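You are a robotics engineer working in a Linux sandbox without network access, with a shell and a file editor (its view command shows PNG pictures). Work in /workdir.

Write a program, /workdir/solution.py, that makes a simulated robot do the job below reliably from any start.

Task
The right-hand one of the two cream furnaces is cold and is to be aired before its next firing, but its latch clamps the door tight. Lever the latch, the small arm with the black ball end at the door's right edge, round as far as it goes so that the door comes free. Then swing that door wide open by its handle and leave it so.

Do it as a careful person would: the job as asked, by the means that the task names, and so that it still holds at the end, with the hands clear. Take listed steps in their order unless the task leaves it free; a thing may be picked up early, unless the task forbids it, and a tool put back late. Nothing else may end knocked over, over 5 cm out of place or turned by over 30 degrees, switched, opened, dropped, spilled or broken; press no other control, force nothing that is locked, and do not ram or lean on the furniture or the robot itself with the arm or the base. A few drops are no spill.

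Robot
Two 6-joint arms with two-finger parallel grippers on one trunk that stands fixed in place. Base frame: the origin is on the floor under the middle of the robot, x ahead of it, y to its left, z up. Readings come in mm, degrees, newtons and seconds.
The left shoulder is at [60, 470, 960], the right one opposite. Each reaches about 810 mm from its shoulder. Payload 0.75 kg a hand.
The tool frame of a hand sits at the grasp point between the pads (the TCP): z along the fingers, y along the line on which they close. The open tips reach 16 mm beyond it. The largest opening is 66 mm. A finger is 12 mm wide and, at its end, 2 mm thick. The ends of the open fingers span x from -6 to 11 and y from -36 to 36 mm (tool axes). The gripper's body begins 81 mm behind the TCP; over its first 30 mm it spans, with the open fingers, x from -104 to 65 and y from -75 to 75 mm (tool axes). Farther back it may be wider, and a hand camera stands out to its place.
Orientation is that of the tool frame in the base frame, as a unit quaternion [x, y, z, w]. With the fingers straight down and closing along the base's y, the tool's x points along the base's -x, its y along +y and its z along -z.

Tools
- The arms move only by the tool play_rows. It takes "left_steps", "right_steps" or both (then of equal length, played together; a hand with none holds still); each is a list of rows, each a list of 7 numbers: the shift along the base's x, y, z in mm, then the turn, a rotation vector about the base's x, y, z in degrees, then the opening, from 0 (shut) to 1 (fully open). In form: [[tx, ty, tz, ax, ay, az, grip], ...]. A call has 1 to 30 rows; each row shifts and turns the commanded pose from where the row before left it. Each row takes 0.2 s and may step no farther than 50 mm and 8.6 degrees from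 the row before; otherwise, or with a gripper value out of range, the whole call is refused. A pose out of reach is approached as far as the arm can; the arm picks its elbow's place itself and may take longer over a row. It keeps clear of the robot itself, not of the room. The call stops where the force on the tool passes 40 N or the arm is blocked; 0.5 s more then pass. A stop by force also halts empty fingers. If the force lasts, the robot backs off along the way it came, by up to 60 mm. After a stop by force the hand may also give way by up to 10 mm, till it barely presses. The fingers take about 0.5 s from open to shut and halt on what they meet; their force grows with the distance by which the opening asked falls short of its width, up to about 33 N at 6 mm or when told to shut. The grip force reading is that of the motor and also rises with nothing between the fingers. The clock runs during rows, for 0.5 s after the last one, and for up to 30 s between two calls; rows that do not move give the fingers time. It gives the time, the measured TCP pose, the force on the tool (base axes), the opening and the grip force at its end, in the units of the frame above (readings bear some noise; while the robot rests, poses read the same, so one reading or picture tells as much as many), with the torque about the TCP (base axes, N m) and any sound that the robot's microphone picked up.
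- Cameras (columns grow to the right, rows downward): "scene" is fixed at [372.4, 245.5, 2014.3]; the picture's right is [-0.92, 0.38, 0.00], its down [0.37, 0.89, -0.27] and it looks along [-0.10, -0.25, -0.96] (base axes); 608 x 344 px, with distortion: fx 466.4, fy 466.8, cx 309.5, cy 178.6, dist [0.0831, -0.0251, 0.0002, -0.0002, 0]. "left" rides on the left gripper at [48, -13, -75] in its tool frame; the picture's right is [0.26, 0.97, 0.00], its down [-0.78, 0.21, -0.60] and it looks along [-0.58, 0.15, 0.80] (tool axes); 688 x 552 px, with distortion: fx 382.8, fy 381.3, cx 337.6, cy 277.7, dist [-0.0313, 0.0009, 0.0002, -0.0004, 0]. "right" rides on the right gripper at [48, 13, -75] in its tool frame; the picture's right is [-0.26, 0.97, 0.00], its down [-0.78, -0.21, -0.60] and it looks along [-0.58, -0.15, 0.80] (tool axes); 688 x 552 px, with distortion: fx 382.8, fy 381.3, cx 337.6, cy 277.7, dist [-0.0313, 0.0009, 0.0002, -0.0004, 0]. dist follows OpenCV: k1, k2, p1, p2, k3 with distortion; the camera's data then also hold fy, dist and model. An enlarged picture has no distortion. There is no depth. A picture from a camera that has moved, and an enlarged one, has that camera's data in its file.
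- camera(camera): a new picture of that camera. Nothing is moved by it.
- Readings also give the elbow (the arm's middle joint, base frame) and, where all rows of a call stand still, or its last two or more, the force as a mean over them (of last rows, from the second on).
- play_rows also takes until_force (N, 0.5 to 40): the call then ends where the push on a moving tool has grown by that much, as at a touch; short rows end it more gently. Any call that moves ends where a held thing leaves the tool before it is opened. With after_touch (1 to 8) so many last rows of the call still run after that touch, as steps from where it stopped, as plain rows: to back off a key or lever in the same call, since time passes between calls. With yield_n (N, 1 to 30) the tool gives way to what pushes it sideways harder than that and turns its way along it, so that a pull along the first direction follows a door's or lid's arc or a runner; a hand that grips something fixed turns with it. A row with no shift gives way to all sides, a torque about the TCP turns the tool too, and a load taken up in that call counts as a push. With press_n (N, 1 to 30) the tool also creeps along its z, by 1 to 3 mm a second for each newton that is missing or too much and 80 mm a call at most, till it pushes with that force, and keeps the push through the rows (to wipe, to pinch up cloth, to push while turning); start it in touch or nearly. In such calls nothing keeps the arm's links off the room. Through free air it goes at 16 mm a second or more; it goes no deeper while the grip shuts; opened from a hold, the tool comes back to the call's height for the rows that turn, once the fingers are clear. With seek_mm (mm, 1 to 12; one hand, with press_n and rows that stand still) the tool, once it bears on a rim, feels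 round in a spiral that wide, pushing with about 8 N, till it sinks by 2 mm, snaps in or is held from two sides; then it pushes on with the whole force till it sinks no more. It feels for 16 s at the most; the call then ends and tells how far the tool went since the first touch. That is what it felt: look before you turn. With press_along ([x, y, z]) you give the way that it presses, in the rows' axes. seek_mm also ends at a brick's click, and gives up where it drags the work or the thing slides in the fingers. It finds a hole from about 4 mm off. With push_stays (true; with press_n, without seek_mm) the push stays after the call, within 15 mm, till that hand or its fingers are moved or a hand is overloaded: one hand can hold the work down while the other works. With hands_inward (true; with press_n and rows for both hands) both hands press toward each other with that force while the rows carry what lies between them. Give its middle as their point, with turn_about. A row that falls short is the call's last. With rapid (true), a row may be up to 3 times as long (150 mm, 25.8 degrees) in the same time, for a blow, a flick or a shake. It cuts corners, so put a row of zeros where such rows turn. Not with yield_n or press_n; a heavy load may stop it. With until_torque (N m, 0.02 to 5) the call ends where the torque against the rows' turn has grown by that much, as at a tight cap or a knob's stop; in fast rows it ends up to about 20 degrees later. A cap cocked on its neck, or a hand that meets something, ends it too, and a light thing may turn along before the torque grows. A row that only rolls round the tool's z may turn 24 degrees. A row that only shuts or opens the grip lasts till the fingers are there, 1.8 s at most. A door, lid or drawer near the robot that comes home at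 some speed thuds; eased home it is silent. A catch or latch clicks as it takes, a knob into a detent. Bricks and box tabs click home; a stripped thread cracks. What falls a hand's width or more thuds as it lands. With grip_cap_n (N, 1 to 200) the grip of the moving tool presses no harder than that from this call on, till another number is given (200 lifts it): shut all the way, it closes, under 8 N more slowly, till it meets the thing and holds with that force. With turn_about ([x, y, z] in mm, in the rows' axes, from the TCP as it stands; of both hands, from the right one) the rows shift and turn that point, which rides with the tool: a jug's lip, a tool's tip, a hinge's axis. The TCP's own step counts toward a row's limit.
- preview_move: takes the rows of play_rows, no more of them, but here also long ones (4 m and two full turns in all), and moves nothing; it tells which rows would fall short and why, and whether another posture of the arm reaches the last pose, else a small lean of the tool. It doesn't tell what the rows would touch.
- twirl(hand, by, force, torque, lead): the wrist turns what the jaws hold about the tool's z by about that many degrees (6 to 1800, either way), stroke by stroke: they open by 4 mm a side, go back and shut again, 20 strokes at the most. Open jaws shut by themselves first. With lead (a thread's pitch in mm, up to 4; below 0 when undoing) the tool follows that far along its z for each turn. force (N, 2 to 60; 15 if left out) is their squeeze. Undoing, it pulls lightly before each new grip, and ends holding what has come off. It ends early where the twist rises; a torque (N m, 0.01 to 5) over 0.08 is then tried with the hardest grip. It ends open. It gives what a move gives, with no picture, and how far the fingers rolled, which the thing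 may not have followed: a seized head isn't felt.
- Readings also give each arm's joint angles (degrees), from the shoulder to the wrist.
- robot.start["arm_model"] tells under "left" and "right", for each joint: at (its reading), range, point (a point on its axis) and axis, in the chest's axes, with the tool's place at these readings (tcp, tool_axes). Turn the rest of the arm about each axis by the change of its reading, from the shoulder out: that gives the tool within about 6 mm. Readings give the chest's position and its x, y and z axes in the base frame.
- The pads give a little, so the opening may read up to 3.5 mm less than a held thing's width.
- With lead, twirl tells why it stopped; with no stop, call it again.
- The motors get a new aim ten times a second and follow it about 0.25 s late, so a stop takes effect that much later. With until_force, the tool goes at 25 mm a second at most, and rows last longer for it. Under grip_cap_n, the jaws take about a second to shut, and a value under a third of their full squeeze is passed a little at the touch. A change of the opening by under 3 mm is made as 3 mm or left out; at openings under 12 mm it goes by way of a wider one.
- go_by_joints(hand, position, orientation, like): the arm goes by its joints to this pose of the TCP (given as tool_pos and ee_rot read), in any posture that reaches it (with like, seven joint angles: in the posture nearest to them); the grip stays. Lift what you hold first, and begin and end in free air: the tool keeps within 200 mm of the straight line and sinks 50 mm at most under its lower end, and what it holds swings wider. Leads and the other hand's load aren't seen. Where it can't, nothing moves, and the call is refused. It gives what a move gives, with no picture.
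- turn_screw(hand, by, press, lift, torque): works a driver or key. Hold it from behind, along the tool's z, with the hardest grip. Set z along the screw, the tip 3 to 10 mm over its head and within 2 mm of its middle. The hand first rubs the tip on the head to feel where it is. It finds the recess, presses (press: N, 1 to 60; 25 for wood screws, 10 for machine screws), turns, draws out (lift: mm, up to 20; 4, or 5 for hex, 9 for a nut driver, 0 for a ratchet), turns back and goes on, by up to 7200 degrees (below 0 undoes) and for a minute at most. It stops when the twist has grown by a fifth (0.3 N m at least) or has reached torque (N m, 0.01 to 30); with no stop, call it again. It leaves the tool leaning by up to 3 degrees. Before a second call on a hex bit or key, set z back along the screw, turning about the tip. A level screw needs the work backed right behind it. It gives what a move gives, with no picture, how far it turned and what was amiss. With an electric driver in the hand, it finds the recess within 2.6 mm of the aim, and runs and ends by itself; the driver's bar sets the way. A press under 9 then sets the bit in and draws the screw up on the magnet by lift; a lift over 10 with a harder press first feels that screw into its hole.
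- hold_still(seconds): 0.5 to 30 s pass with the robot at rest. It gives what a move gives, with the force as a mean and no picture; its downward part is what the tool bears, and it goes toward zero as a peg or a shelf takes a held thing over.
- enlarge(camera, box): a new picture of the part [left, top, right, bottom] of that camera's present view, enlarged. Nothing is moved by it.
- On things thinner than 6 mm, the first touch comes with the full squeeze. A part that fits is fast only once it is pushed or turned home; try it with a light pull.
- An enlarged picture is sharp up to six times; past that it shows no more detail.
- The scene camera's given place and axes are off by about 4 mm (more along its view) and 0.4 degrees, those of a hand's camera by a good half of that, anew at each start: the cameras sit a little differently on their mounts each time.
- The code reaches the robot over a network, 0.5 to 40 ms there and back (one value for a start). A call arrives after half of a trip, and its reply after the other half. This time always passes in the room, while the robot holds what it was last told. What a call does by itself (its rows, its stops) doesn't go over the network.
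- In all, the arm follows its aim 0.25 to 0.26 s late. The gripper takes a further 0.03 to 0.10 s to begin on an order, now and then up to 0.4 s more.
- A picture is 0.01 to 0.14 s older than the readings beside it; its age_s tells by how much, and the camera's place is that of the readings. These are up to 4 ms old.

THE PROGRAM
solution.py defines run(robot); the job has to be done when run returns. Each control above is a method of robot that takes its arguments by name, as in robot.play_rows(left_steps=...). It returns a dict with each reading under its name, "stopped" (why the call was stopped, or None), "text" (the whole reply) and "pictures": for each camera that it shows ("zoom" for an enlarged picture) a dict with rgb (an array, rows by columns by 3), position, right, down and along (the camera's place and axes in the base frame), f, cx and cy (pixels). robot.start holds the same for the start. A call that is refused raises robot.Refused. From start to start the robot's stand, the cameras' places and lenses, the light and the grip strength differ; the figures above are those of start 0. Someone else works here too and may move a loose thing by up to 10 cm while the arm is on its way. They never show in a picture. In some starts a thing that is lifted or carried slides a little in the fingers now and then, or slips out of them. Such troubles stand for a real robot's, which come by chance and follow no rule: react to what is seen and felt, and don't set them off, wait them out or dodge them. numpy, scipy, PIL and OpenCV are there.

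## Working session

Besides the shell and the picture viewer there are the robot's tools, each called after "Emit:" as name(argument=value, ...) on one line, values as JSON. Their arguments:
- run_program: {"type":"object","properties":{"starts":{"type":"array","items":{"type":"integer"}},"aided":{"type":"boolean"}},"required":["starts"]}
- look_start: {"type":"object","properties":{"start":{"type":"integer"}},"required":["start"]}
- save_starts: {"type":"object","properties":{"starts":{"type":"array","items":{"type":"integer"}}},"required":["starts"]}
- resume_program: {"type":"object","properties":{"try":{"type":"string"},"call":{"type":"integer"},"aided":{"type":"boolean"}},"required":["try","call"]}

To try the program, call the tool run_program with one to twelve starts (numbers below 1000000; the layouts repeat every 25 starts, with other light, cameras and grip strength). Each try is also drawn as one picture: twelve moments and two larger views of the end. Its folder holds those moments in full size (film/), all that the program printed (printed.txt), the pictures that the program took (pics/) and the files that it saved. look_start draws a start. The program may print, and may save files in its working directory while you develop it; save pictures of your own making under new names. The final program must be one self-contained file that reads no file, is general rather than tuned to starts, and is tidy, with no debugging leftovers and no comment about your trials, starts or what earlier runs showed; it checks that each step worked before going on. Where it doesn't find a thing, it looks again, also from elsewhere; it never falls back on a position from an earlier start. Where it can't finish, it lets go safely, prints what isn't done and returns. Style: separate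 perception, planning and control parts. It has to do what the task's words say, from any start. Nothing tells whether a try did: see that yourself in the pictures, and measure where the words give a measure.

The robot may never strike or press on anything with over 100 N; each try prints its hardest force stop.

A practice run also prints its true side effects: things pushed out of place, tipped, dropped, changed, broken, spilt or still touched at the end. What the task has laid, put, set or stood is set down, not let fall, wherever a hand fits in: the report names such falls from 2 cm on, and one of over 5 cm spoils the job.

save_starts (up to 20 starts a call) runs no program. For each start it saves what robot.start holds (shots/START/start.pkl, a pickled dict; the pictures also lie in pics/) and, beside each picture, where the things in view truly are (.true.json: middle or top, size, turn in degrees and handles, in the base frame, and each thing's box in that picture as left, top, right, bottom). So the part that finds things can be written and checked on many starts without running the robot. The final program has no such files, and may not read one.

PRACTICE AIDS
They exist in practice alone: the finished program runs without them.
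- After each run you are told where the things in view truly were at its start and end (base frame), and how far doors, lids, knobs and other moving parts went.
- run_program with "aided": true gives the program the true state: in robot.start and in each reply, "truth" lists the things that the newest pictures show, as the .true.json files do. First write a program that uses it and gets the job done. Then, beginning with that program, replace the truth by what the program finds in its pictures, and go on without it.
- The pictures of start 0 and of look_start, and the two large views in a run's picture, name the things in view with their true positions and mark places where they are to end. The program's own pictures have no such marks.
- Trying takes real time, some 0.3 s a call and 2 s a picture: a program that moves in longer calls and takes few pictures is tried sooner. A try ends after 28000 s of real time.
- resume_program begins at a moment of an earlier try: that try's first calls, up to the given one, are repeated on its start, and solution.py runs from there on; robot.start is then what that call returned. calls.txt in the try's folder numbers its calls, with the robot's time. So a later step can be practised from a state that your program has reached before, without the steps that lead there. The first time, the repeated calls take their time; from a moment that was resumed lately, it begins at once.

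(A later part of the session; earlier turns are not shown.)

View /tmp/sc.png

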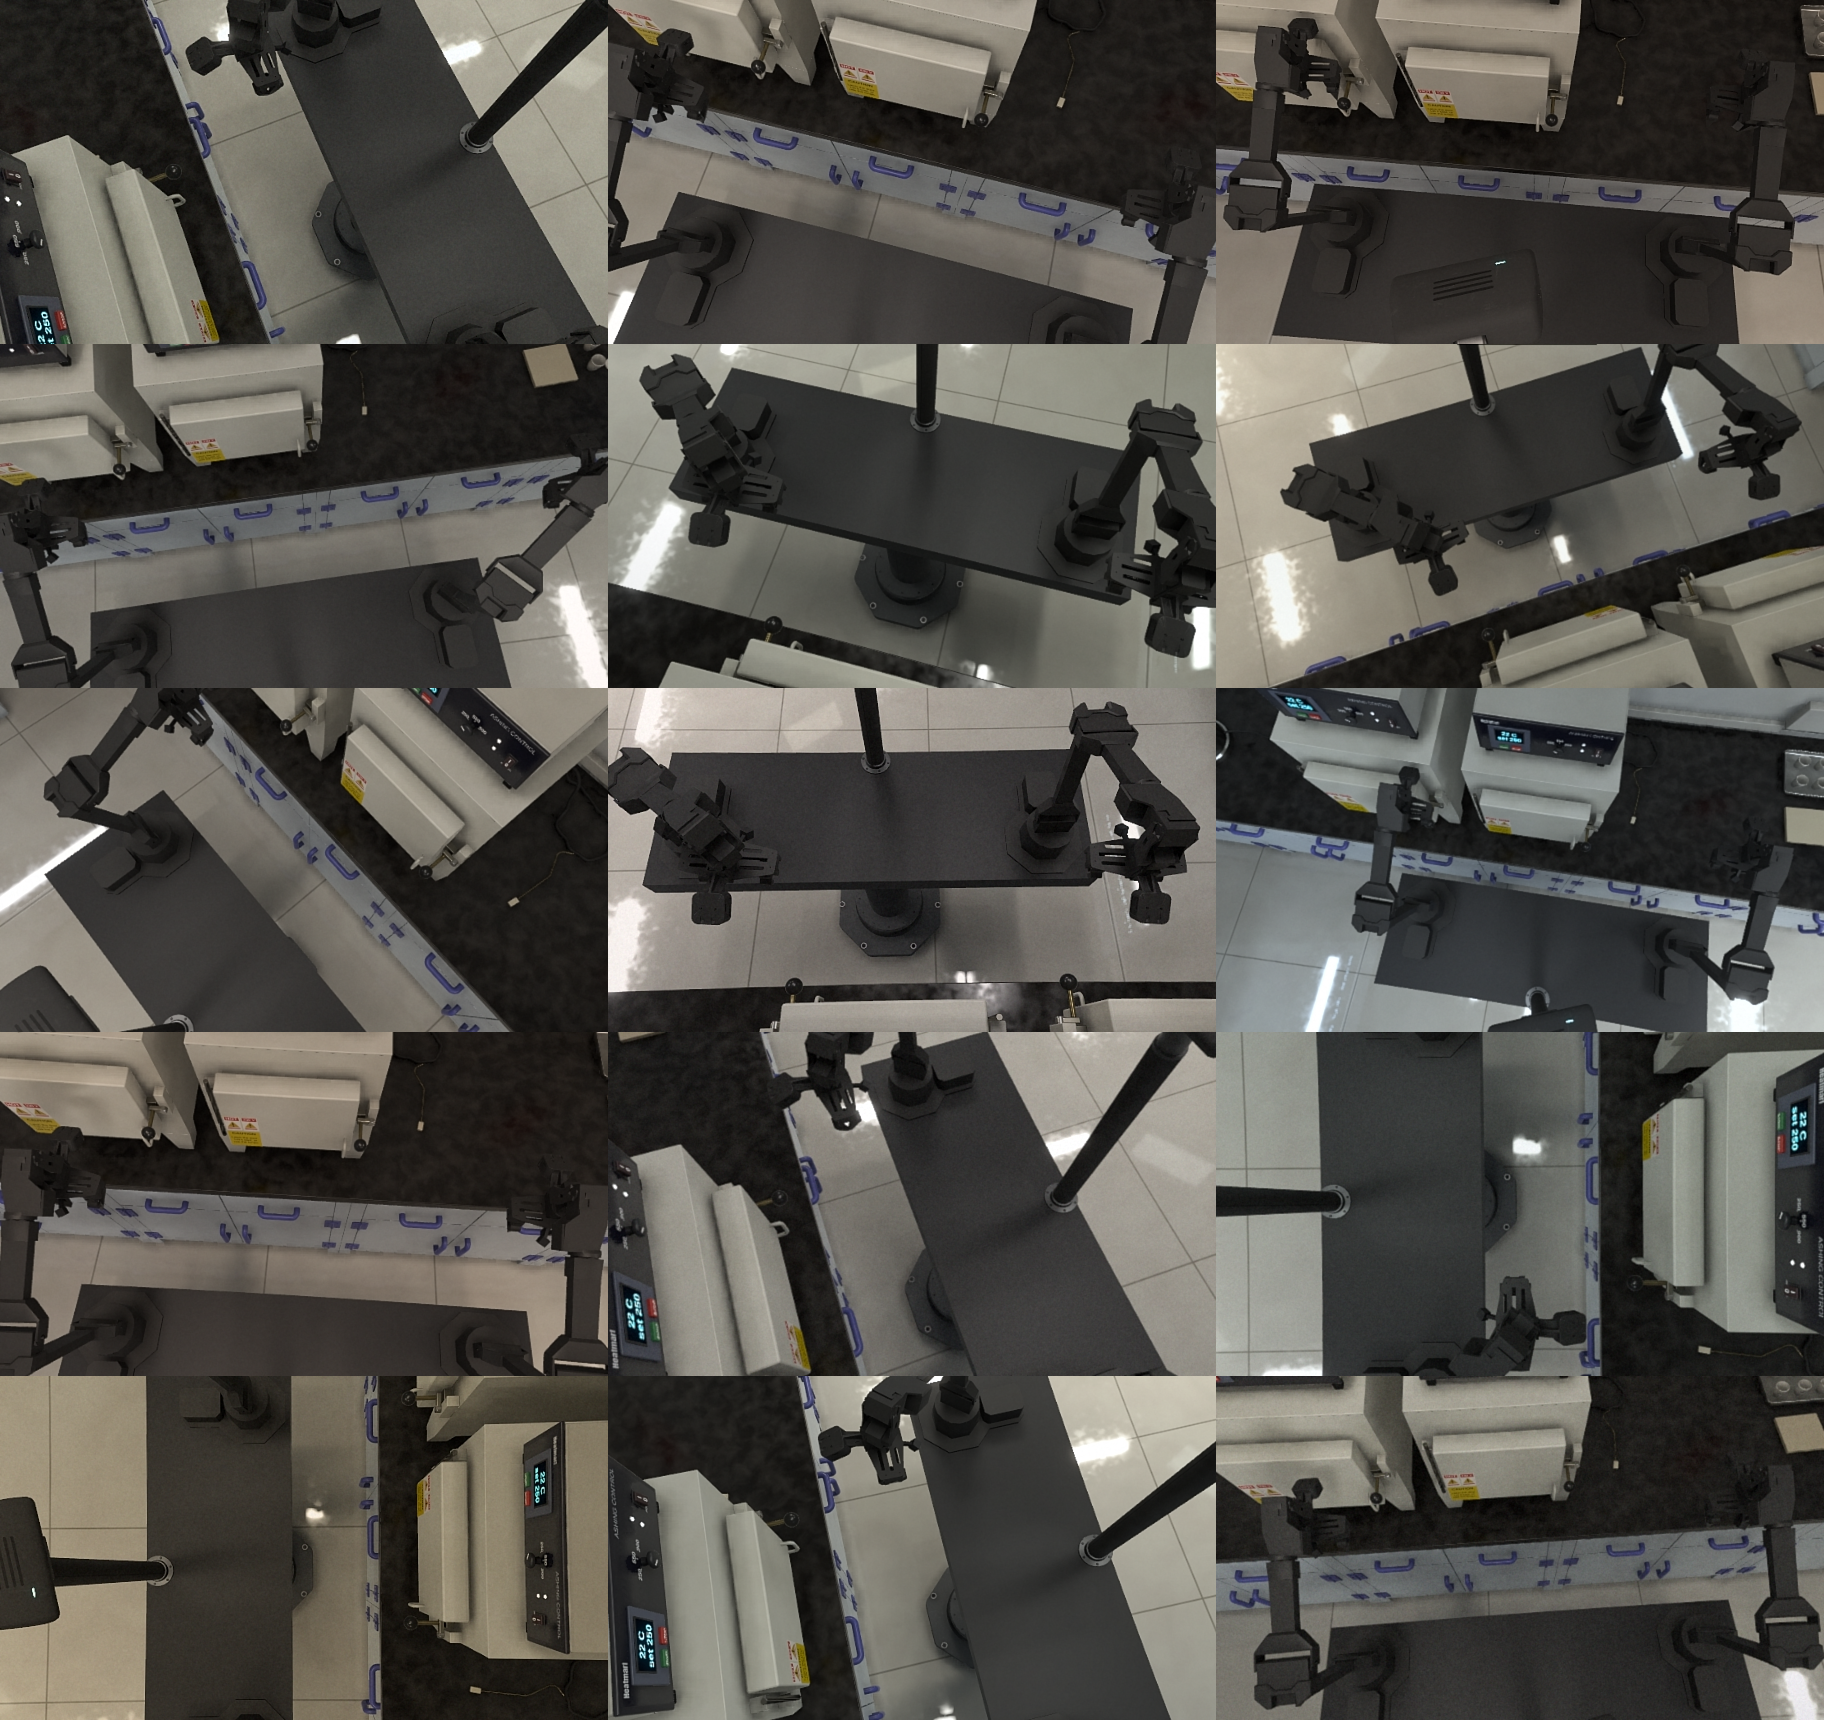

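Emit:
save_starts(starts=[15,16,17,18,19,20,21,22,23,24])

```text
shots/15: start.pkl, pics/000_scene.true.json, pics/000_right.true.json, pics/000_left.true.json
shots/16: start.pkl, pics/000_scene.true.json, pics/000_right.true.json, pics/000_left.true.json
shots/17: start.pkl, pics/000_scene.true.json, pics/000_right.true.json, pics/000_left.true.json
shots/18: start.pkl, pics/000_scene.true.json, pics/000_right.true.json, pics/000_left.true.json
shots/19: start.pkl, pics/000_scene.true.json, pics/000_right.true.json, pics/000_left.true.json
shots/20: start.pkl, pics/000_scene.true.json, pics/000_right.true.json, pics/000_left.true.json
shots/21: start.pkl, pics/000_scene.true.json, pics/000_right.true.json, pics/000_left.true.json
shots/22: start.pkl, pics/000_scene.true.json, pics/000_right.true.json, pics/000_left.true.json
shots/23: start.pkl, pics/000_scene.true.json, pics/000_right.true.json, pics/000_left.true.json
shots/24: start.pkl, pics/000_scene.true.json, pics/000_right.true.json, pics/000_left.true.json
```

```bash
cd /workdir; cat > /tmp/tab.py <<'E'
import pickle,json,glob,numpy as np,cv2
ims=[];imr=[];iml=[]
for s in range(25):
    d=pickle.load(open(f'shots/{s}/start.pkl','rb'))
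    T={}
    for c in ['scene','left','right']:
        for t in json.load(open(f'shots/{s}/pics/000_{c}.true.json'))['things']: T[t['name']]=t
    l=T.get('right furnace latch',{})
    print(s,d['left_tool_pos'],d['right_tool_pos'],l.get('pivot'),l.get('axis'),l.get('now'),d['pictures']['scene']['position'].tolist(),d['pictures']['right']['f'])
    ims.append(cv2.resize(d['pictures']['scene']['rgb'],(608,344)))
    imr.append(cv2.resize(d['pictures']['right']['rgb'],(344,276)))
    iml.append(cv2.resize(d['pictures']['left']['rgb'],(344,276)))
cv2.imwrite('/tmp/sc.png',np.vstack([np.hstack(ims[i:i+3]) for i in range(15,24,3)])[...,::-1])
cv2.imwrite('/tmp/ri.png',np.vstack([np.hstack(imr[i:i+5]) for i in range(0,25,5)])[...,::-1])
E
python /tmp/tab.py
```

```text
0 [300.4, 470.3, 1196.8] [294.8, -197.7, 1198.9] [595.0, -153.0, 1066.0] [1.0, 0.0, 0.0] -0.0 [372.4, 245.5, 2014.3] 382.8
1 [300.5, 470.1, 1156.9] [300.4, -470.2, 1157.6] [545.0, -153.0, 1066.0] [1.0, 0.0, 0.0] -0.0 [31.0, -86.4, 2062.8] 382.8
2 [300.6, 470.3, 1157.3] [300.3, -470.3, 1157.9] [395.0, -103.0, 1066.0] [1.0, 0.0, 0.0] -0.0 [-201.4, -62.9, 2078.9] 382.8
3 [300.9, 470.3, 1195.6] [240.1, -672.0, 1192.9] [595.0, -153.0, 1066.0] [1.0, 0.0, 0.0] -0.0 [21.2, -60.1, 2155.9] 382.8
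4 [300.6, 470.3, 1196.5] [303.1, -185.7, 1198.7] [545.0, -153.0, 1066.0] [1.0, 0.0, 0.0] -0.0 [584.0, 177.4, 1955.6] 382.8
5 [300.6, 470.4, 1195.8] [289.5, -204.7, 1198.5] [595.0, -203.0, 1066.0] [1.0, 0.0, 0.0] -0.0 [427.8, -47.8, 2028.5] 382.8
6 [300.9, 469.8, 1194.6] [240.0, -671.3, 1192.5] [595.0, -153.0, 1066.0] [1.0, 0.0, 0.0] -0.0 [113.2, -169.9, 2173.2] 382.8
7 [300.4, 470.3, 1194.6] [300.4, -188.6, 1198.0] [545.0, -153.0, 1066.0] [1.0, 0.0, 0.0] -0.0 [586.9, 112.4, 1956.2] 382.8
8 [300.4, 470.6, 1157.5] [300.5, -470.4, 1157.8] [395.0, -103.0, 1066.0] [1.0, 0.0, 0.0] -0.0 [0.6, 76.5, 2123.0] 382.8
9 [299.7, 470.5, 1157.3] [300.0, -470.0, 1157.1] [595.0, -153.0, 1066.0] [1.0, 0.0, 0.0] -0.0 [-7.1, -24.3, 2036.6] 382.8
10 [300.6, 469.6, 1195.1] [295.1, -197.1, 1199.1] [545.0, -153.0, 1066.0] [1.0, 0.0, 0.0] -0.0 [340.7, 362.3, 1986.2] 382.8
11 [300.7, 470.6, 1194.9] [288.2, -206.3, 1198.3] [595.0, -203.0, 1066.0] [1.0, 0.0, 0.0] -0.0 [328.3, -2.2, 2044.8] 382.8
12 [300.7, 470.3, 1196.0] [238.3, -674.3, 1192.5] [545.0, -153.0, 1066.0] [1.0, 0.0, 0.0] -0.0 [269.0, 1.1, 2186.8] 382.8
13 [300.5, 469.7, 1196.6] [296.3, -195.9, 1198.7] [595.0, -203.0, 1066.0] [1.0, 0.0, 0.0] -0.0 [330.3, 222.4, 2052.4] 382.8
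14 [300.3, 470.7, 1157.6] [300.2, -469.9, 1157.6] [545.0, -153.0, 1066.0] [1.0, 0.0, 0.0] -0.0 [-75.2, 33.7, 2031.8] 382.8
15 [299.6, 470.4, 1157.3] [300.1, -470.6, 1158.0] [395.0, -103.0, 1066.0] [1.0, 0.0, 0.0] -0.0 [-195.5, 147.2, 2072.7] 382.8
16 [300.1, 470.4, 1157.3] [300.1, -470.4, 1157.5] [545.0, -153.0, 1066.0] [1.0, 0.0, 0.0] -0.0 [139.6, -30.4, 2083.8] 382.8
17 [300.3, 469.5, 1157.7] [300.4, -469.9, 1157.2] [395.0, -103.0, 1066.0] [1.0, 0.0, 0.0] -0.0 [161.6, 308.6, 2073.7] 382.8
18 [300.8, 470.3, 1196.4] [237.5, -673.9, 1193.5] [545.0, -153.0, 1066.0] [1.0, 0.0, 0.0] -0.0 [77.0, -70.5, 2178.7] 382.8
19 [254.2, 140.6, 1198.5] [299.9, -470.3, 1157.5] [395.0, -103.0, 1066.0] [1.0, 0.0, 0.0] -0.0 [-238.4, -136.9, 2022.5] 382.8
20 [300.1, 469.6, 1157.3] [300.7, -469.8, 1157.4] [395.0, -103.0, 1066.0] [1.0, 0.0, 0.0] -0.0 [-162.7, 192.2, 2073.1] 382.8
21 [300.7, 469.8, 1195.0] [301.6, -186.3, 1198.8] [595.0, -203.0, 1066.0] [1.0, 0.0, 0.0] -0.0 [-52.2, 113.5, 1982.3] 382.8
22 [253.8, 140.7, 1197.9] [258.3, -131.7, 1197.8] [395.0, -103.0, 1066.0] [1.0, 0.0, 0.0] -0.0 [-238.3, 178.8, 2267.4] 382.8
23 [300.8, 470.2, 1195.0] [280.3, -217.1, 1198.9] [595.0, -203.0, 1066.0] [1.0, 0.0, 0.0] -0.0 [326.7, 311.9, 2032.1] 382.8
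24 [255.8, 136.4, 1198.3] [299.9, -470.3, 1157.1] [395.0, -103.0, 1066.0] [1.0, 0.0, 0.0] -0.0 [26.1, -243.2, 2073.1] 382.8
```

View /tmp/ri.png

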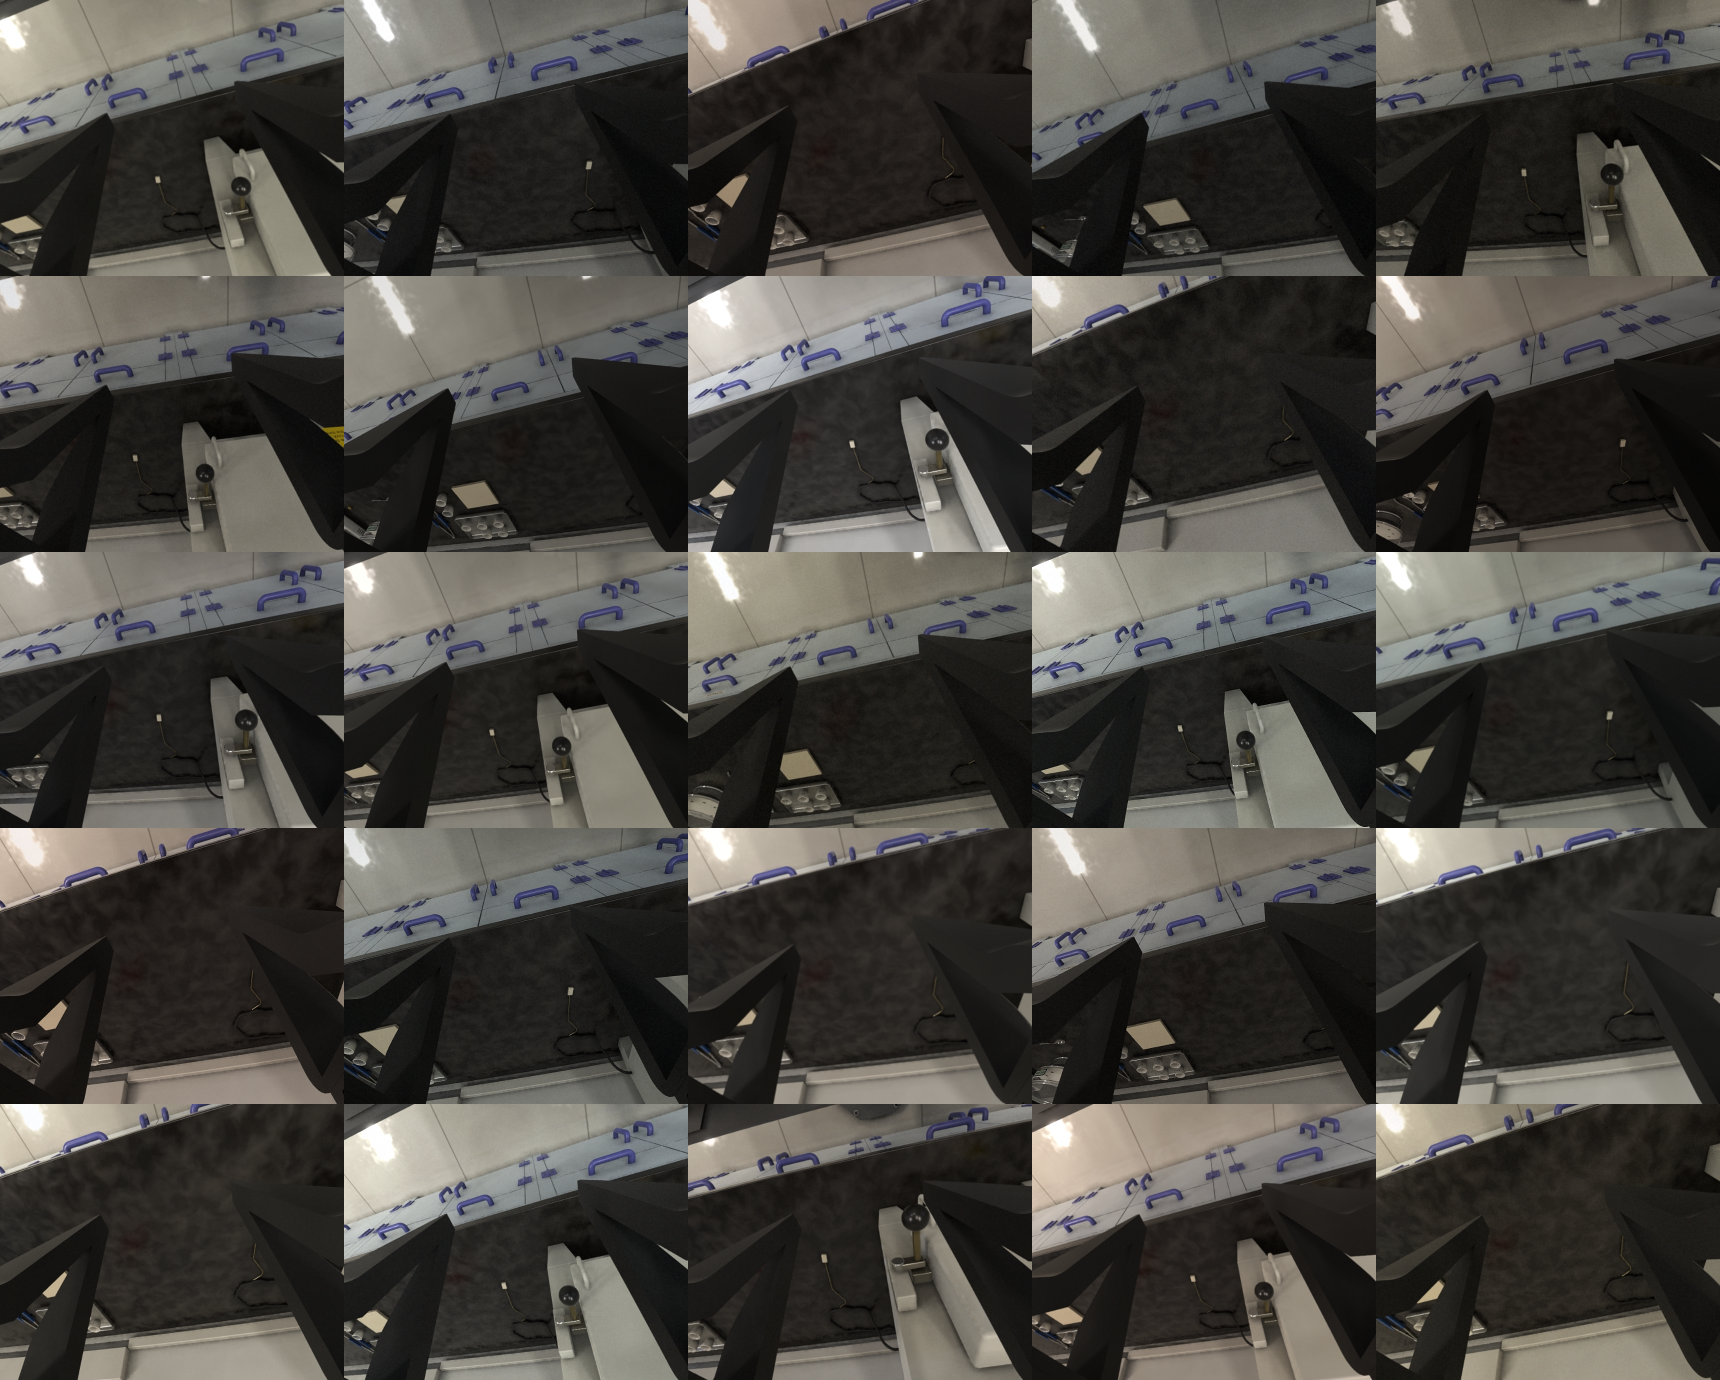

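```bash
mkdir -p /workdir/dev && cd /workdir && cat > dev/kin.py <<'E'
import numpy as np
from scipy.spatial.transform import Rotation as Rot

def rotv(v):
    return Rot.from_rotvec(np.radians(np.asarray(v,float))).as_matrix()

def aim(heading, pitch, roll=0.0):
    """heading about z from +x, pitch downwards, roll about the fingers (0: camera below)."""
    base = np.array([[0,0,1],[0,1,0],[-1,0,0]],float)
    return rotv([0,0,heading]) @ rotv([0,pitch,0]) @ base @ rotv([0,0,roll])

class Arm:
    def __init__(s, model, chest):
        s.at=np.array(model['at']); s.axis=np.array(model['axis'],float); s.point=np.array(model['point'],float)+chest
        s.range=np.array(model['range']); s.tcp=np.array(model['tcp'])+chest; s.R=np.array(model['tool_axes']).T
        s.R=Rot.from_matrix(s.R).as_matrix()
        s.idx=[0,1,3,4,5,6]
        for i in s.idx: s.axis[i]/=np.linalg.norm(s.axis[i])
    def fk(s,q):
        R=np.eye(3);t=np.zeros(3);pts=[];axs=[]
        for i in s.idx:
            pts.append(R@s.point[i]+t);axs.append(R@s.axis[i])
            r=rotv(s.axis[i]*(q[i]-s.at[i]))
            t=R@(s.point[i]-r@s.point[i])+t;R=R@r
        return R@s.tcp+t,R@s.R,np.array(pts),np.array(axs)
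    def ik(s,p,R,q0):
        q=np.array(q0,float)
        for _ in range(100):
            pp,RR,pts,axs=s.fk(q)
            e=np.r_[p-pp,200*Rot.from_matrix(R@RR.T).as_rotvec()]
            if np.linalg.norm(e)<0.05: return q
            J=np.vstack([np.cross(axs,pp-pts).T,200*axs.T])
            d=np.degrees(J.T@np.linalg.solve(J@J.T+25*np.eye(6),e))
            d*=min(1,15/np.abs(d).max())
            q[s.idx]+=d
            q=np.clip(q,s.range[:,0],s.range[:,1])
        return None
E
cat > /tmp/t.py <<'E'
import sys,pickle;sys.path.insert(0,'/workdir/dev')
from kin import *
np.set_printoptions(precision=2,suppress=True)
for st in [0,9]:
  d=pickle.load(open(f'/workdir/shots/{st}/start.pkl','rb'))
  for h in ['left','right']:
    a=Arm(d['arm_model'][h],np.array([0,0,960.]))
    p,R,pts,axs=a.fk(np.zeros(7)); print(h,p,R,pts,axs,sep='\n')
E
python /tmp/t.py
```

```text
left
[ 119.52  470.01 1759.75]
[[ 1.  0. -0.]
 [-0.  1.  0.]
 [ 0. -0.  1.]]
[[  60.    470.    911.9 ]
 [  60.    470.    960.  ]
 [ 119.52  469.96 1259.99]
 [ 119.57  470.03 1460.04]
 [ 119.52  470.02 1560.04]
 [ 119.53  469.97 1664.74]]
[[ 0.  0. -1.]
 [ 0.  1.  0.]
 [ 0.  1.  0.]
 [-0. -0. -1.]
 [-0.  1. -0.]
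 [-0. -0. -1.]]
right
[ 119.53 -470.05 1759.7 ]
[[ 1. -0. -0.]
 [ 0.  1. -0.]
 [ 0.  0.  1.]]
[[  60.   -470.    912.  ]
 [  60.   -470.    960.  ]
 [ 119.59 -470.   1259.96]
 [ 119.56 -470.02 1459.95]
 [ 119.57 -469.99 1559.98]
 [ 119.57 -470.03 1664.69]]
[[ 0.  0.  1.]
 [-0.  1.  0.]
 [-0.  1.  0.]
 [-0. -0.  1.]
 [-0.  1.  0.]
 [-0. -0.  1.]]
left
[ 119.44  470.02 1759.77]
[[ 1.  0. -0.]
 [-0.  1.  0.]
 [ 0. -0.  1.]]
[[  60.    470.    912.  ]
 [  60.    470.    960.  ]
 [ 119.52  469.96 1260.02]
 [ 119.56  469.98 1460.07]
 [ 119.53  470.03 1560.06]
 [ 119.54  469.97 1664.76]]
[[ 0.  0. -1.]
 [ 0.  1.  0.]
 [ 0.  1.  0.]
 [ 0.  0. -1.]
 [-0.  1. -0.]
 [ 0. -0. -1.]]
right
[ 119.56 -469.97 1759.73]
[[ 1. -0. -0.]
 [ 0.  1.  0.]
 [ 0. -0.  1.]]
[[  60.   -470.    911.9 ]
 [  60.   -470.    960.  ]
 [ 119.55 -470.05 1259.98]
 [ 119.52 -469.98 1460.  ]
 [ 119.61 -469.99 1560.02]
 [ 119.69 -470.02 1664.73]]
[[ 0.  0.  1.]
 [ 0.  1.  0.]
 [ 0.  1.  0.]
 [ 0.  0.  1.]
 [-0.  1. -0.]
 [ 0.  0.  1.]]
```

```bash
cd /workdir && cat > dev/kin.py <<'E'
import numpy as np
from scipy.spatial.transform import Rotation as Rot
np.set_printoptions(precision=1,suppress=True,linewidth=200)
def rotv(v):
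    return Rot.from_rotvec(np.radians(np.asarray(v,float))).as_matrix()
def Rz(a): return rotv([0,0,a])
def Ry(a): return rotv([0,a,0])
def aim(heading, pitch, roll=0.0):
    return Rz(heading) @ Ry(90+pitch) @ Rz(roll)
RANGE=np.array([[-175.0, 175.0], [-104.0, 70.0], [0.0, 0.0], [2.0, 178.0], [-175.0, 175.0], [-105.0, 126.0], [-175.0, 175.0]])
SH={'left':np.array([60,470,960.]),'right':np.array([60,-470,960.])}
SG={'left':-1,'right':1}
UP=np.array([59.55,0,300.]);FORE=300.;HAND=199.7
def fk(h,q):
    s=SG[h];R1=Rz(s*q[0])@Ry(q[1]);e=SH[h]+R1@UP;R2=R1@Ry(q[3]);w=e+R2[:,2]*FORE
    R=R2@Rz(s*q[4])@Ry(q[5])@Rz(s*q[6])
    return w+R[:,2]*HAND,R,e,w
def wrap(a): return (a+180)%360-180
def ik(h,p,R,margin=0):
    s=SG[h];w=np.asarray(p)-R[:,2]*HAND-SH[h];out=[]
    L=np.linalg.norm(UP);off=np.degrees(np.arctan2(UP[0],UP[2]));d=np.linalg.norm(w)
    c=(d*d-L*L-FORE*FORE)/(2*L*FORE)
    if abs(c)>1: return out
    b=np.degrees(np.arccos(c))
    for back in (0,1):
        yaw=wrap(np.degrees(np.arctan2(w[1],w[0]))+180*back);r=np.hypot(w[0],w[1])*(1-2*back)
        q2=np.degrees(np.arctan2(r,w[2])-np.arctan2(FORE*np.sin(np.radians(b)),L+FORE*c))-off
        q4=b+off
        M=(Rz(yaw)@Ry(q2+q4)).T@R
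        for f in (1,-1):
            q6=f*np.degrees(np.arccos(np.clip(M[2,2],-1,1)))
            q5=np.degrees(np.arctan2(f*M[1,2],f*M[0,2]));q7=np.degrees(np.arctan2(f*M[2,1],-f*M[2,0]))
            q=np.array([s*yaw,q2,0,q4,s*q5,q6,s*q7])
            ok=(q>=RANGE[:,0]+margin)&(q<=RANGE[:,1]-margin);ok[2]=True
            if ok.all(): out.append(q)
    return out
E
cat > dev/ex1.py <<'E'
import pickle
def run(robot):
    log=[]
    st={'r':robot.start}
    def go(h,p,R):
        q0=np.array(st['r'][h+'_joint angles'])
        sol=ik(h,p,R)
        if not sol: print('no ik',h,p); return
        q=min(sol,key=lambda q:np.abs(q-q0).sum())
        try:
            r=robot.go_by_joints(hand=h,position=list(map(float,p)),orientation=Rot.from_matrix(R).as_quat().tolist(),like=q.tolist())
        except robot.Refused as e:
            print('refused',h,p,e); return
        st['r']=r
        print(h,'want',np.array(p),q,'got',r[h+'_tool_pos'],r[h+'_joint angles'],r[h+'_contact_force'],r['stopped'],r['clock'])
        c=robot.camera(camera=h)
        log.append((h,r,c))
        return r
    print(robot.start.keys())
    c=robot.camera(camera='scene'); print(c['text'])
    for box in ([0,0,200,130],[200,0,400,130],[320,60,420,130],[190,30,290,130]):
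        log.append(('zoom',None,robot.enlarge(camera='scene',box=box)))
    r=go('right',[300,-300,1100],aim(20,50))
    print(r['text'])
    go('right',[330,-150,1080],aim(10,45))
    go('right',[330,-50,1020],aim(10,40))
    go('right',[430,-120,1000],aim(10,30))
    go('right',[450,-250,1000],aim(55,30))
    go('right',[520,-290,990],aim(85,30))
    go('right',[400,-300,1100],aim(40,50))
    go('right',[300,-470,1150],aim(0,90))
    go('left',[300,300,1100],aim(-30,50))
    go('left',[300,150,1020],aim(-20,40))
    go('left',[430,50,1000],aim(-55,30))
    go('left',[430,280,1000],aim(-20,30))
    pickle.dump(log,open('log.pkl','wb'))
E
cat dev/kin.py dev/ex1.py > solution.py
```

```text
(no output)
```

Emit:
run_program(starts=[9], aided=true)

```text
start 9: the program ran to its end; ended at 22 s after 29 calls; force stops 0; side effects: furnace2 latch was not taken as far as it goes; furnace2 door was not taken as far as it goes; picture: runs/004_start9/film.png
truly, at the start (base frame, mm): right furnace latch middle [552.0, -131.0, 1066.0], turned to -0.0 degrees (shut 0.0, open 120.0); right furnace door middle [596.0, 58.0, 1073.0], turned to 0.0 degrees (shut 0.0, open 110.0); left furnace latch middle [552.0, 403.0, 1066.0], turned to -0.0 degrees (shut 0.0, open 120.0); left furnace door middle [596.0, 592.0, 1073.0], turned to 0.0 degrees (shut 0.0, open 110.0)
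truly, at the end (base frame, mm): right furnace latch middle [552.0, -131.0, 1066.0], turned to -0.0 degrees (shut 0.0, open 120.0); right furnace door middle [596.0, 58.0, 1073.0], turned to 0.0 degrees (shut 0.0, open 110.0); left furnace latch middle [552.0, 403.0, 1066.0], turned to -0.0 degrees (shut 0.0, open 120.0); left furnace door middle [596.0, 592.0, 1073.0], turned to 0.0 degrees (shut 0.0, open 110.0)
truly, parts that move: right furnace latch turns from 0 (shut) to 120 (open) degrees: -0 at the start, -0 to -0 on the way, -0 at the end; right furnace door turns from 0 (shut) to 110 (open) degrees: 0 at the start, 0 to 0 on the way, 0 at the end; left furnace latch turns from 0 (shut) to 120 (open) degrees: -0 at the start, -0 to -0 on the way, -0 at the end; left furnace door turns from 0 (shut) to 110 (open) degrees: 0 at the start, 0 to 0 on the way, 0 at the end; left furnace controller heat dial turns from 0 (shut) to 120 (open) degrees: 0 at the start, 0 to 0 on the way, 0 at the end; left furnace controller power switch turns from 0 (shut) to 24 (open) degrees: 24 at the start, 24 to 24 on the way, 24 at the end
.1]
left_ft_torque: [-0.01, -0.27, -0.01]
left_finger_gap: 66.0
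left_grasp_force: 0.0
left_joint angles: [-0.1, -19.3, 0.0, 91.0, 0.0, 108.9, -0.2]
left_elbow: [17.0, 469.9, 1262.9]
right_tool_pos: [301.3, -299.3, 1094.5]
right_ee_rot: [-0.164, 0.93, 0.053, 0.326]
right_contact_force: [8.1, 7.9, 8.1]
right_ft_torque: [-0.17, 0.3, -0.12]
right_finger_gap: 66.0
right_grasp_force: 0.1
right_joint angles: [46.3, -34.5, 0.0, 122.7, -19.6, 58.0, 31.7]
right_elbow: [-22.9, -557.0, 1241.0]
chest position: [-0.0, 0.1, 960.1]
chest axes: [[1.0, 0.0, 0.0], [0.0, 1.0, 0.0], [0.0, 0.0, 1.0]]
right want [ 330 -150 1080] [ 66.1  -6.3   0.  104.6 -42.4  60.5  70.7] got [328.4, -153.9, 1073.2] [65.9, -6.4, 0.0, 105.5, -41.8, 60.7, 70.3] [-4.0, -12.8, -7.8] None 3.2
right want [ 330  -50 1020] [ 73.1  12.9   0.   94.7 -53.4  58.4  86.9] got [329.1, -55.9, 1012.7] [72.9, 12.9, 0.0, 95.6, -52.5, 58.6, 86.6] [-5.5, -15.7, -1.6] None 4.3
right want [ 430 -120 1000] [ 58.   10.7   0.  108.  -76.   41.6 100.6] got [429.6, -118.0, 980.9] [58.1, 12.8, 0.0, 107.9, -75.2, 41.5, 100.2] [8.9, 16.5, -2.3] None 5.5
right want [ 450 -250 1000] [ 15.1  -2.1   0.  124.8 -96.4 -34.   74.9] got [451.4, -248.8, 986.0] [15.4, -0.2, 0.0, 124.7, -96.5, -33.5, 75.1] [13.6, 5.5, -4.2] None 7.7
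right want [ 520 -290  990] [   1.    22.9    0.    91.4 -115.9  -73.3   71.2] got [517.1, -289.0, 983.5] [1.2, 23.0, 0.0, 92.4, -115.9, -72.8, 71.5] [-17.6, 0.4, -0.6] None 9.2
right want [ 400 -300 1100] [  19.9  -19.3    0.   111.2 -163.5  -51.1  153.8] got [403.0, -300.0, 1089.9] [19.6, -17.6, 0.0, 110.9, -163.3, -51.8, 153.2] [14.7, 3.3, 6.7] None 11.0
right want [ 300 -470 1150] [  0.  -20.1   0.   93.1   0.  107.    0. ] got [298.8, -470.3, 1145.8] [0.2, -20.1, 0.0, 94.0, -0.3, 106.8, 0.2] [-9.7, 0.9, -12.2] None 15.2
left want [ 300  300 1100] [ 39.4 -37.    0.  123.6  -7.5  53.9  11.6] got [302.4, 299.3, 1094.3] [39.1, -35.6, 0.0, 123.3, -7.1, 54.5, 11.3] [9.9, -6.4, 8.9] None 17.0
left want [ 300  150 1020] [ 70.2  -9.7   0.  122.7 -55.8  45.4  83.6] got [300.0, 154.5, 1015.8] [70.0, -9.8, 0.0, 123.3, -55.3, 45.5, 83.3] [-3.4, 8.6, -0.7] None 18.7
left want [ 430   50 1000] [  45.8   12.5    0.   105.3 -107.1   -8.3  102.7] got [426.6, 51.9, 991.2] [45.9, 12.7, 0.0, 106.4, -106.0, -8.2, 101.6] [-12.4, 10.0, 3.3] None 20.4
left want [ 430  280 1000] [  32.2  -12.1    0.   135.7 -105.7   11.   112.2] got [431.1, 276.3, 988.1] [32.4, -10.2, 0.0, 135.3, -105.3, 10.6, 111.5] [13.3, -9.3, -0.2] None 21.8
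```

```bash
cd /workdir/runs/004_start9; ls . pics film; head -30 printed.txt; cat calls.txt | head -40
```

```text
.:
calls.txt
film
film.png
log.pkl
pics
printed.txt
solution.py

film:
00_0s.png
01_0s.png
02_0s.png
03_0s.png
04_5s.png
05_5s.png
06_11s.png
07_11s.png
08_17s.png
09_17s.png
10_22s.png
11_22s.png

pics:
000_left.json
000_left.png
000_right.json
000_right.png
000_scene.json
000_scene.png
001_scene.json
001_scene.png
002_zoom.json
002_zoom.png
003_zoom.json
003_zoom.png
004_zoom.json
004_zoom.png
005_zoom.json
005_zoom.png
007_right.json
007_right.png
009_right.json
009_right.png
011_right.json
011_right.png
014_right.json
014_right.png
016_right.json
016_right.png
018_right.json
018_right.png
021_right.json
021_right.png
023_right.json
023_right.png
026_left.json
026_left.png
028_left.json
028_left.png
030_left.json
030_left.png
032_left.json
032_left.png
dict_keys(['stopped', 'text', 'clock', 'left_tool_pos', 'left_ee_rot', 'left_contact_force', 'left_ft_torque', 'left_finger_gap', 'left_grasp_force', 'left_joint angles', 'left_elbow', 'right_tool_pos', 'right_ee_rot', 'right_contact_force', 'right_ft_torque', 'right_finger_gap', 'right_grasp_force', 'right_joint angles', 'right_elbow', 'chest position', 'chest axes', 'truth', 'pictures', 'arm_model'])
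taken
right want [ 300 -300 1100] [ 46.6 -35.6   0.  122.8 -19.9  57.5  32. ] got [301.3, -299.3, 1094.5] [46.3, -34.5, 0.0, 122.7, -19.6, 58.0, 31.7] [8.1, 7.9, 8.1] None 1.9
clock: 1.9
left_tool_pos: [299.7, 470.5, 1157.3]
left_ee_rot: [0.0, 1.0, 0.0, -0.004]
left_contact_force: [-0.6, 0.3, -1.1]
left_ft_torque: [-0.01, -0.27, -0.01]
left_finger_gap: 66.0
left_grasp_force: 0.0
left_joint angles: [-0.1, -19.3, 0.0, 91.0, 0.0, 108.9, -0.2]
left_elbow: [17.0, 469.9, 1262.9]
right_tool_pos: [301.3, -299.3, 1094.5]
right_ee_rot: [-0.164, 0.93, 0.053, 0.326]
right_contact_force: [8.1, 7.9, 8.1]
right_ft_torque: [-0.17, 0.3, -0.12]
right_finger_gap: 66.0
right_grasp_force: 0.1
right_joint angles: [46.3, -34.5, 0.0, 122.7, -19.6, 58.0, 31.7]
right_elbow: [-22.9, -557.0, 1241.0]
chest position: [-0.0, 0.1, 960.1]
chest axes: [[1.0, 0.0, 0.0], [0.0, 1.0, 0.0], [0.0, 0.0, 1.0]]
right want [ 330 -150 1080] [ 66.1  -6.3   0.  104.6 -42.4  60.5  70.7] got [328.4, -153.9, 1073.2] [65.9, -6.4, 0.0, 105.5, -41.8, 60.7, 70.3] [-4.0, -12.8, -7.8] None 3.2
right want [ 330  -50 1020] [ 73.1  12.9   0.   94.7 -53.4  58.4  86.9] got [329.1, -55.9, 1012.7] [72.9, 12.9, 0.0, 95.6, -52.5, 58.6, 86.6] [-5.5, -15.7, -1.6] None 4.3
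right want [ 430 -120 1000] [ 58.   10.7   0.  108.  -76.   41.6 100.6] got [429.6, -118.0, 980.9] [58.1, 12.8, 0.0, 107.9, -75.2, 41.5, 100.2] [8.9, 16.5, -2.3] None 5.5
right want [ 450 -250 1000] [ 15.1  -2.1   0.  124.8 -96.4 -34.   74.9] got [451.4, -248.8, 986.0] [15.4, -0.2, 0.0, 124.7, -96.5, -33.5, 75.1] [13.6, 5.5, -4.2] None 7.7
right want [ 520 -290  990] [   1.    22.9    0.    91.4 -115.9  -73.3   71.2] got [517.1, -289.0, 983.5] [1.2, 23.0, 0.0, 92.4, -115.9, -72.8, 71.5] [-17.6, 0.4, -0.6] None 9.2
right want [ 400 -300 1100] [  19.9  -19.3    0.   111.2 -163.5  -51.1  153.8] got [403.0, -300.0, 1089.9] [19.6, -17.6, 0.0, 110.9, -163.3, -51.8, 153.2] [14.7, 3.3, 6.7] None 11.0
right want [ 300 -470 1150] [  0.  -20.1   0.   93.1   0.  107.    0. ] got [298.8, -470.3, 1145.8] [0.2, -20.1, 0.0, 94.0, -0.3, 106.8, 0.2] [-9.7, 0.9, -12.2] None 15.2
left want [ 300  300 1100] [ 39.4 -37.    0.  123.6  -7.5  53.9  11.6] got [302.4, 299.3, 1094.3] [39.1, -35.6, 0.0, 123.3, -7.1, 54.5, 11.3] [9.9, -6.4, 8.9] None 17.0
1 0.1 s camera
2 0.1 s enlarge
3 0.1 s enlarge
4 0.1 s enlarge
5 0.1 s enlarge
6 1.9 s go_by_joints
7 1.9 s camera
8 3.2 s go_by_joints
9 3.2 s camera
10 4.3 s go_by_joints
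11 4.3 s camera
12 5.5 s go_by_joints
13 5.5 s camera
14 7.7 s go_by_joints
15 7.7 s camera
16 9.2 s go_by_joints
17 9.2 s camera
18 11.0 s go_by_joints
19 11.0 s camera
20 15.2 s go_by_joints
21 15.2 s camera
22 17.0 s go_by_joints
23 17.0 s camera
24 18.7 s go_by_joints
25 18.7 s camera
26 20.4 s go_by_joints
27 20.4 s camera
28 21.8 s go_by_joints
29 21.8 s camera
```

View /workdir/runs/004_start9/film.png

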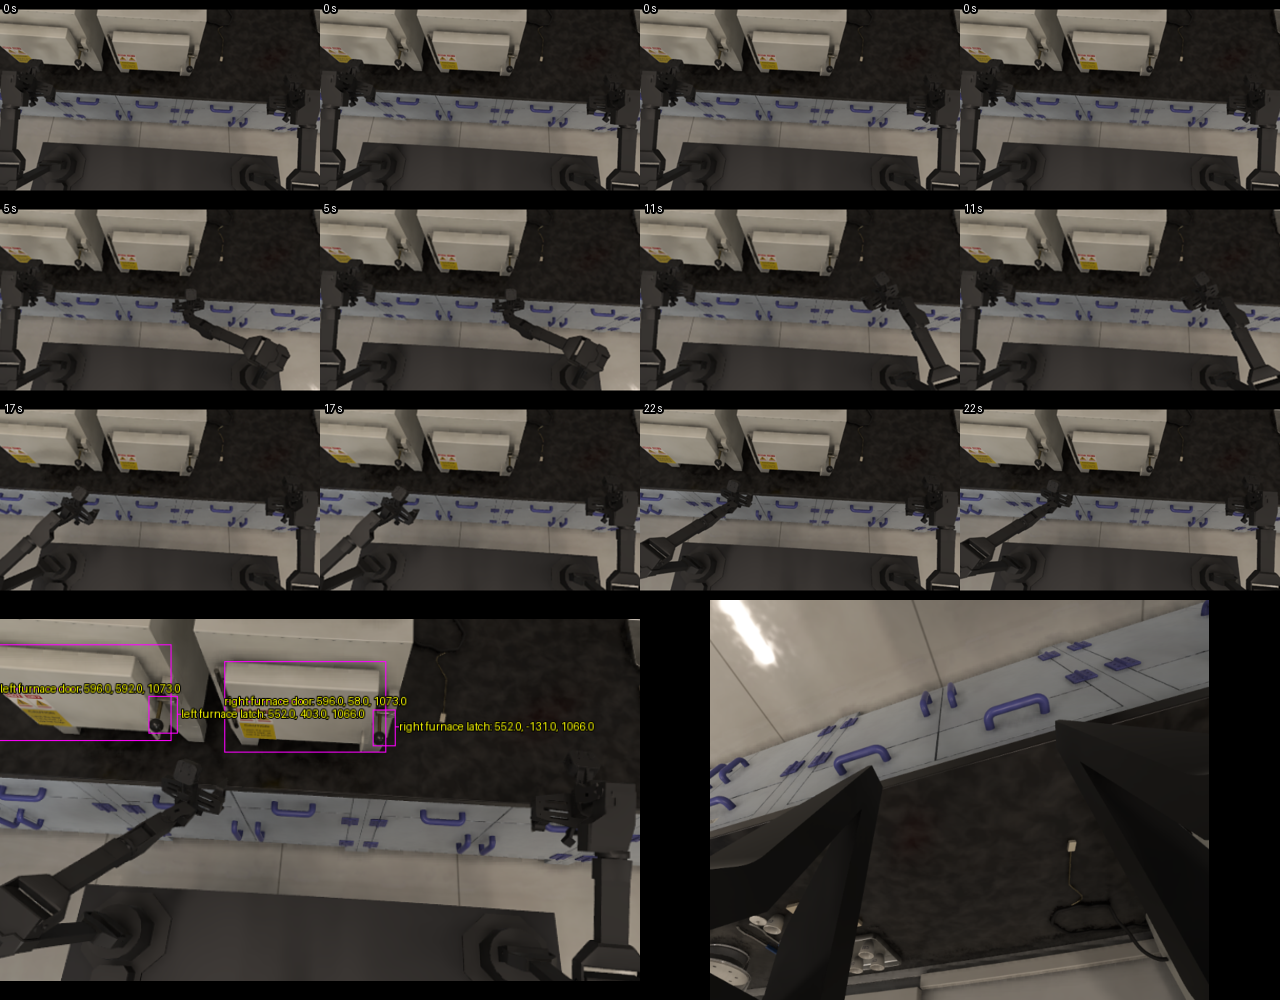

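```bash
cd /workdir/runs/004_start9/pics; python -c "
import cv2,numpy as np
L=lambda n:cv2.imread(n+'.png')[::-1,::-1]
cv2.imwrite('/tmp/a.png',np.vstack([np.hstack([L('007_right'),L('009_right'),L('011_right')]),np.hstack([L('014_right'),L('016_right'),L('018_right')])]))
cv2.imwrite('/tmp/b.png',np.vstack([np.hstack([L('026_left'),L('028_left')]),np.hstack([L('030_left'),L('032_left')])]))
print(cv2.imread('004_zoom.png').shape)
"; cat 004_zoom.json
```

```text
(346, 608, 3)
{"position": [-7.1, -24.3, 2036.6], "right": [0.0626, -0.998, 0.0], "down": [-0.94, -0.0589, -0.336], "along": [0.3354, 0.021, -0.9418], "f": 2151.9, "cx": 4.6, "cy": 585.8, "age_s": 0.043}
```

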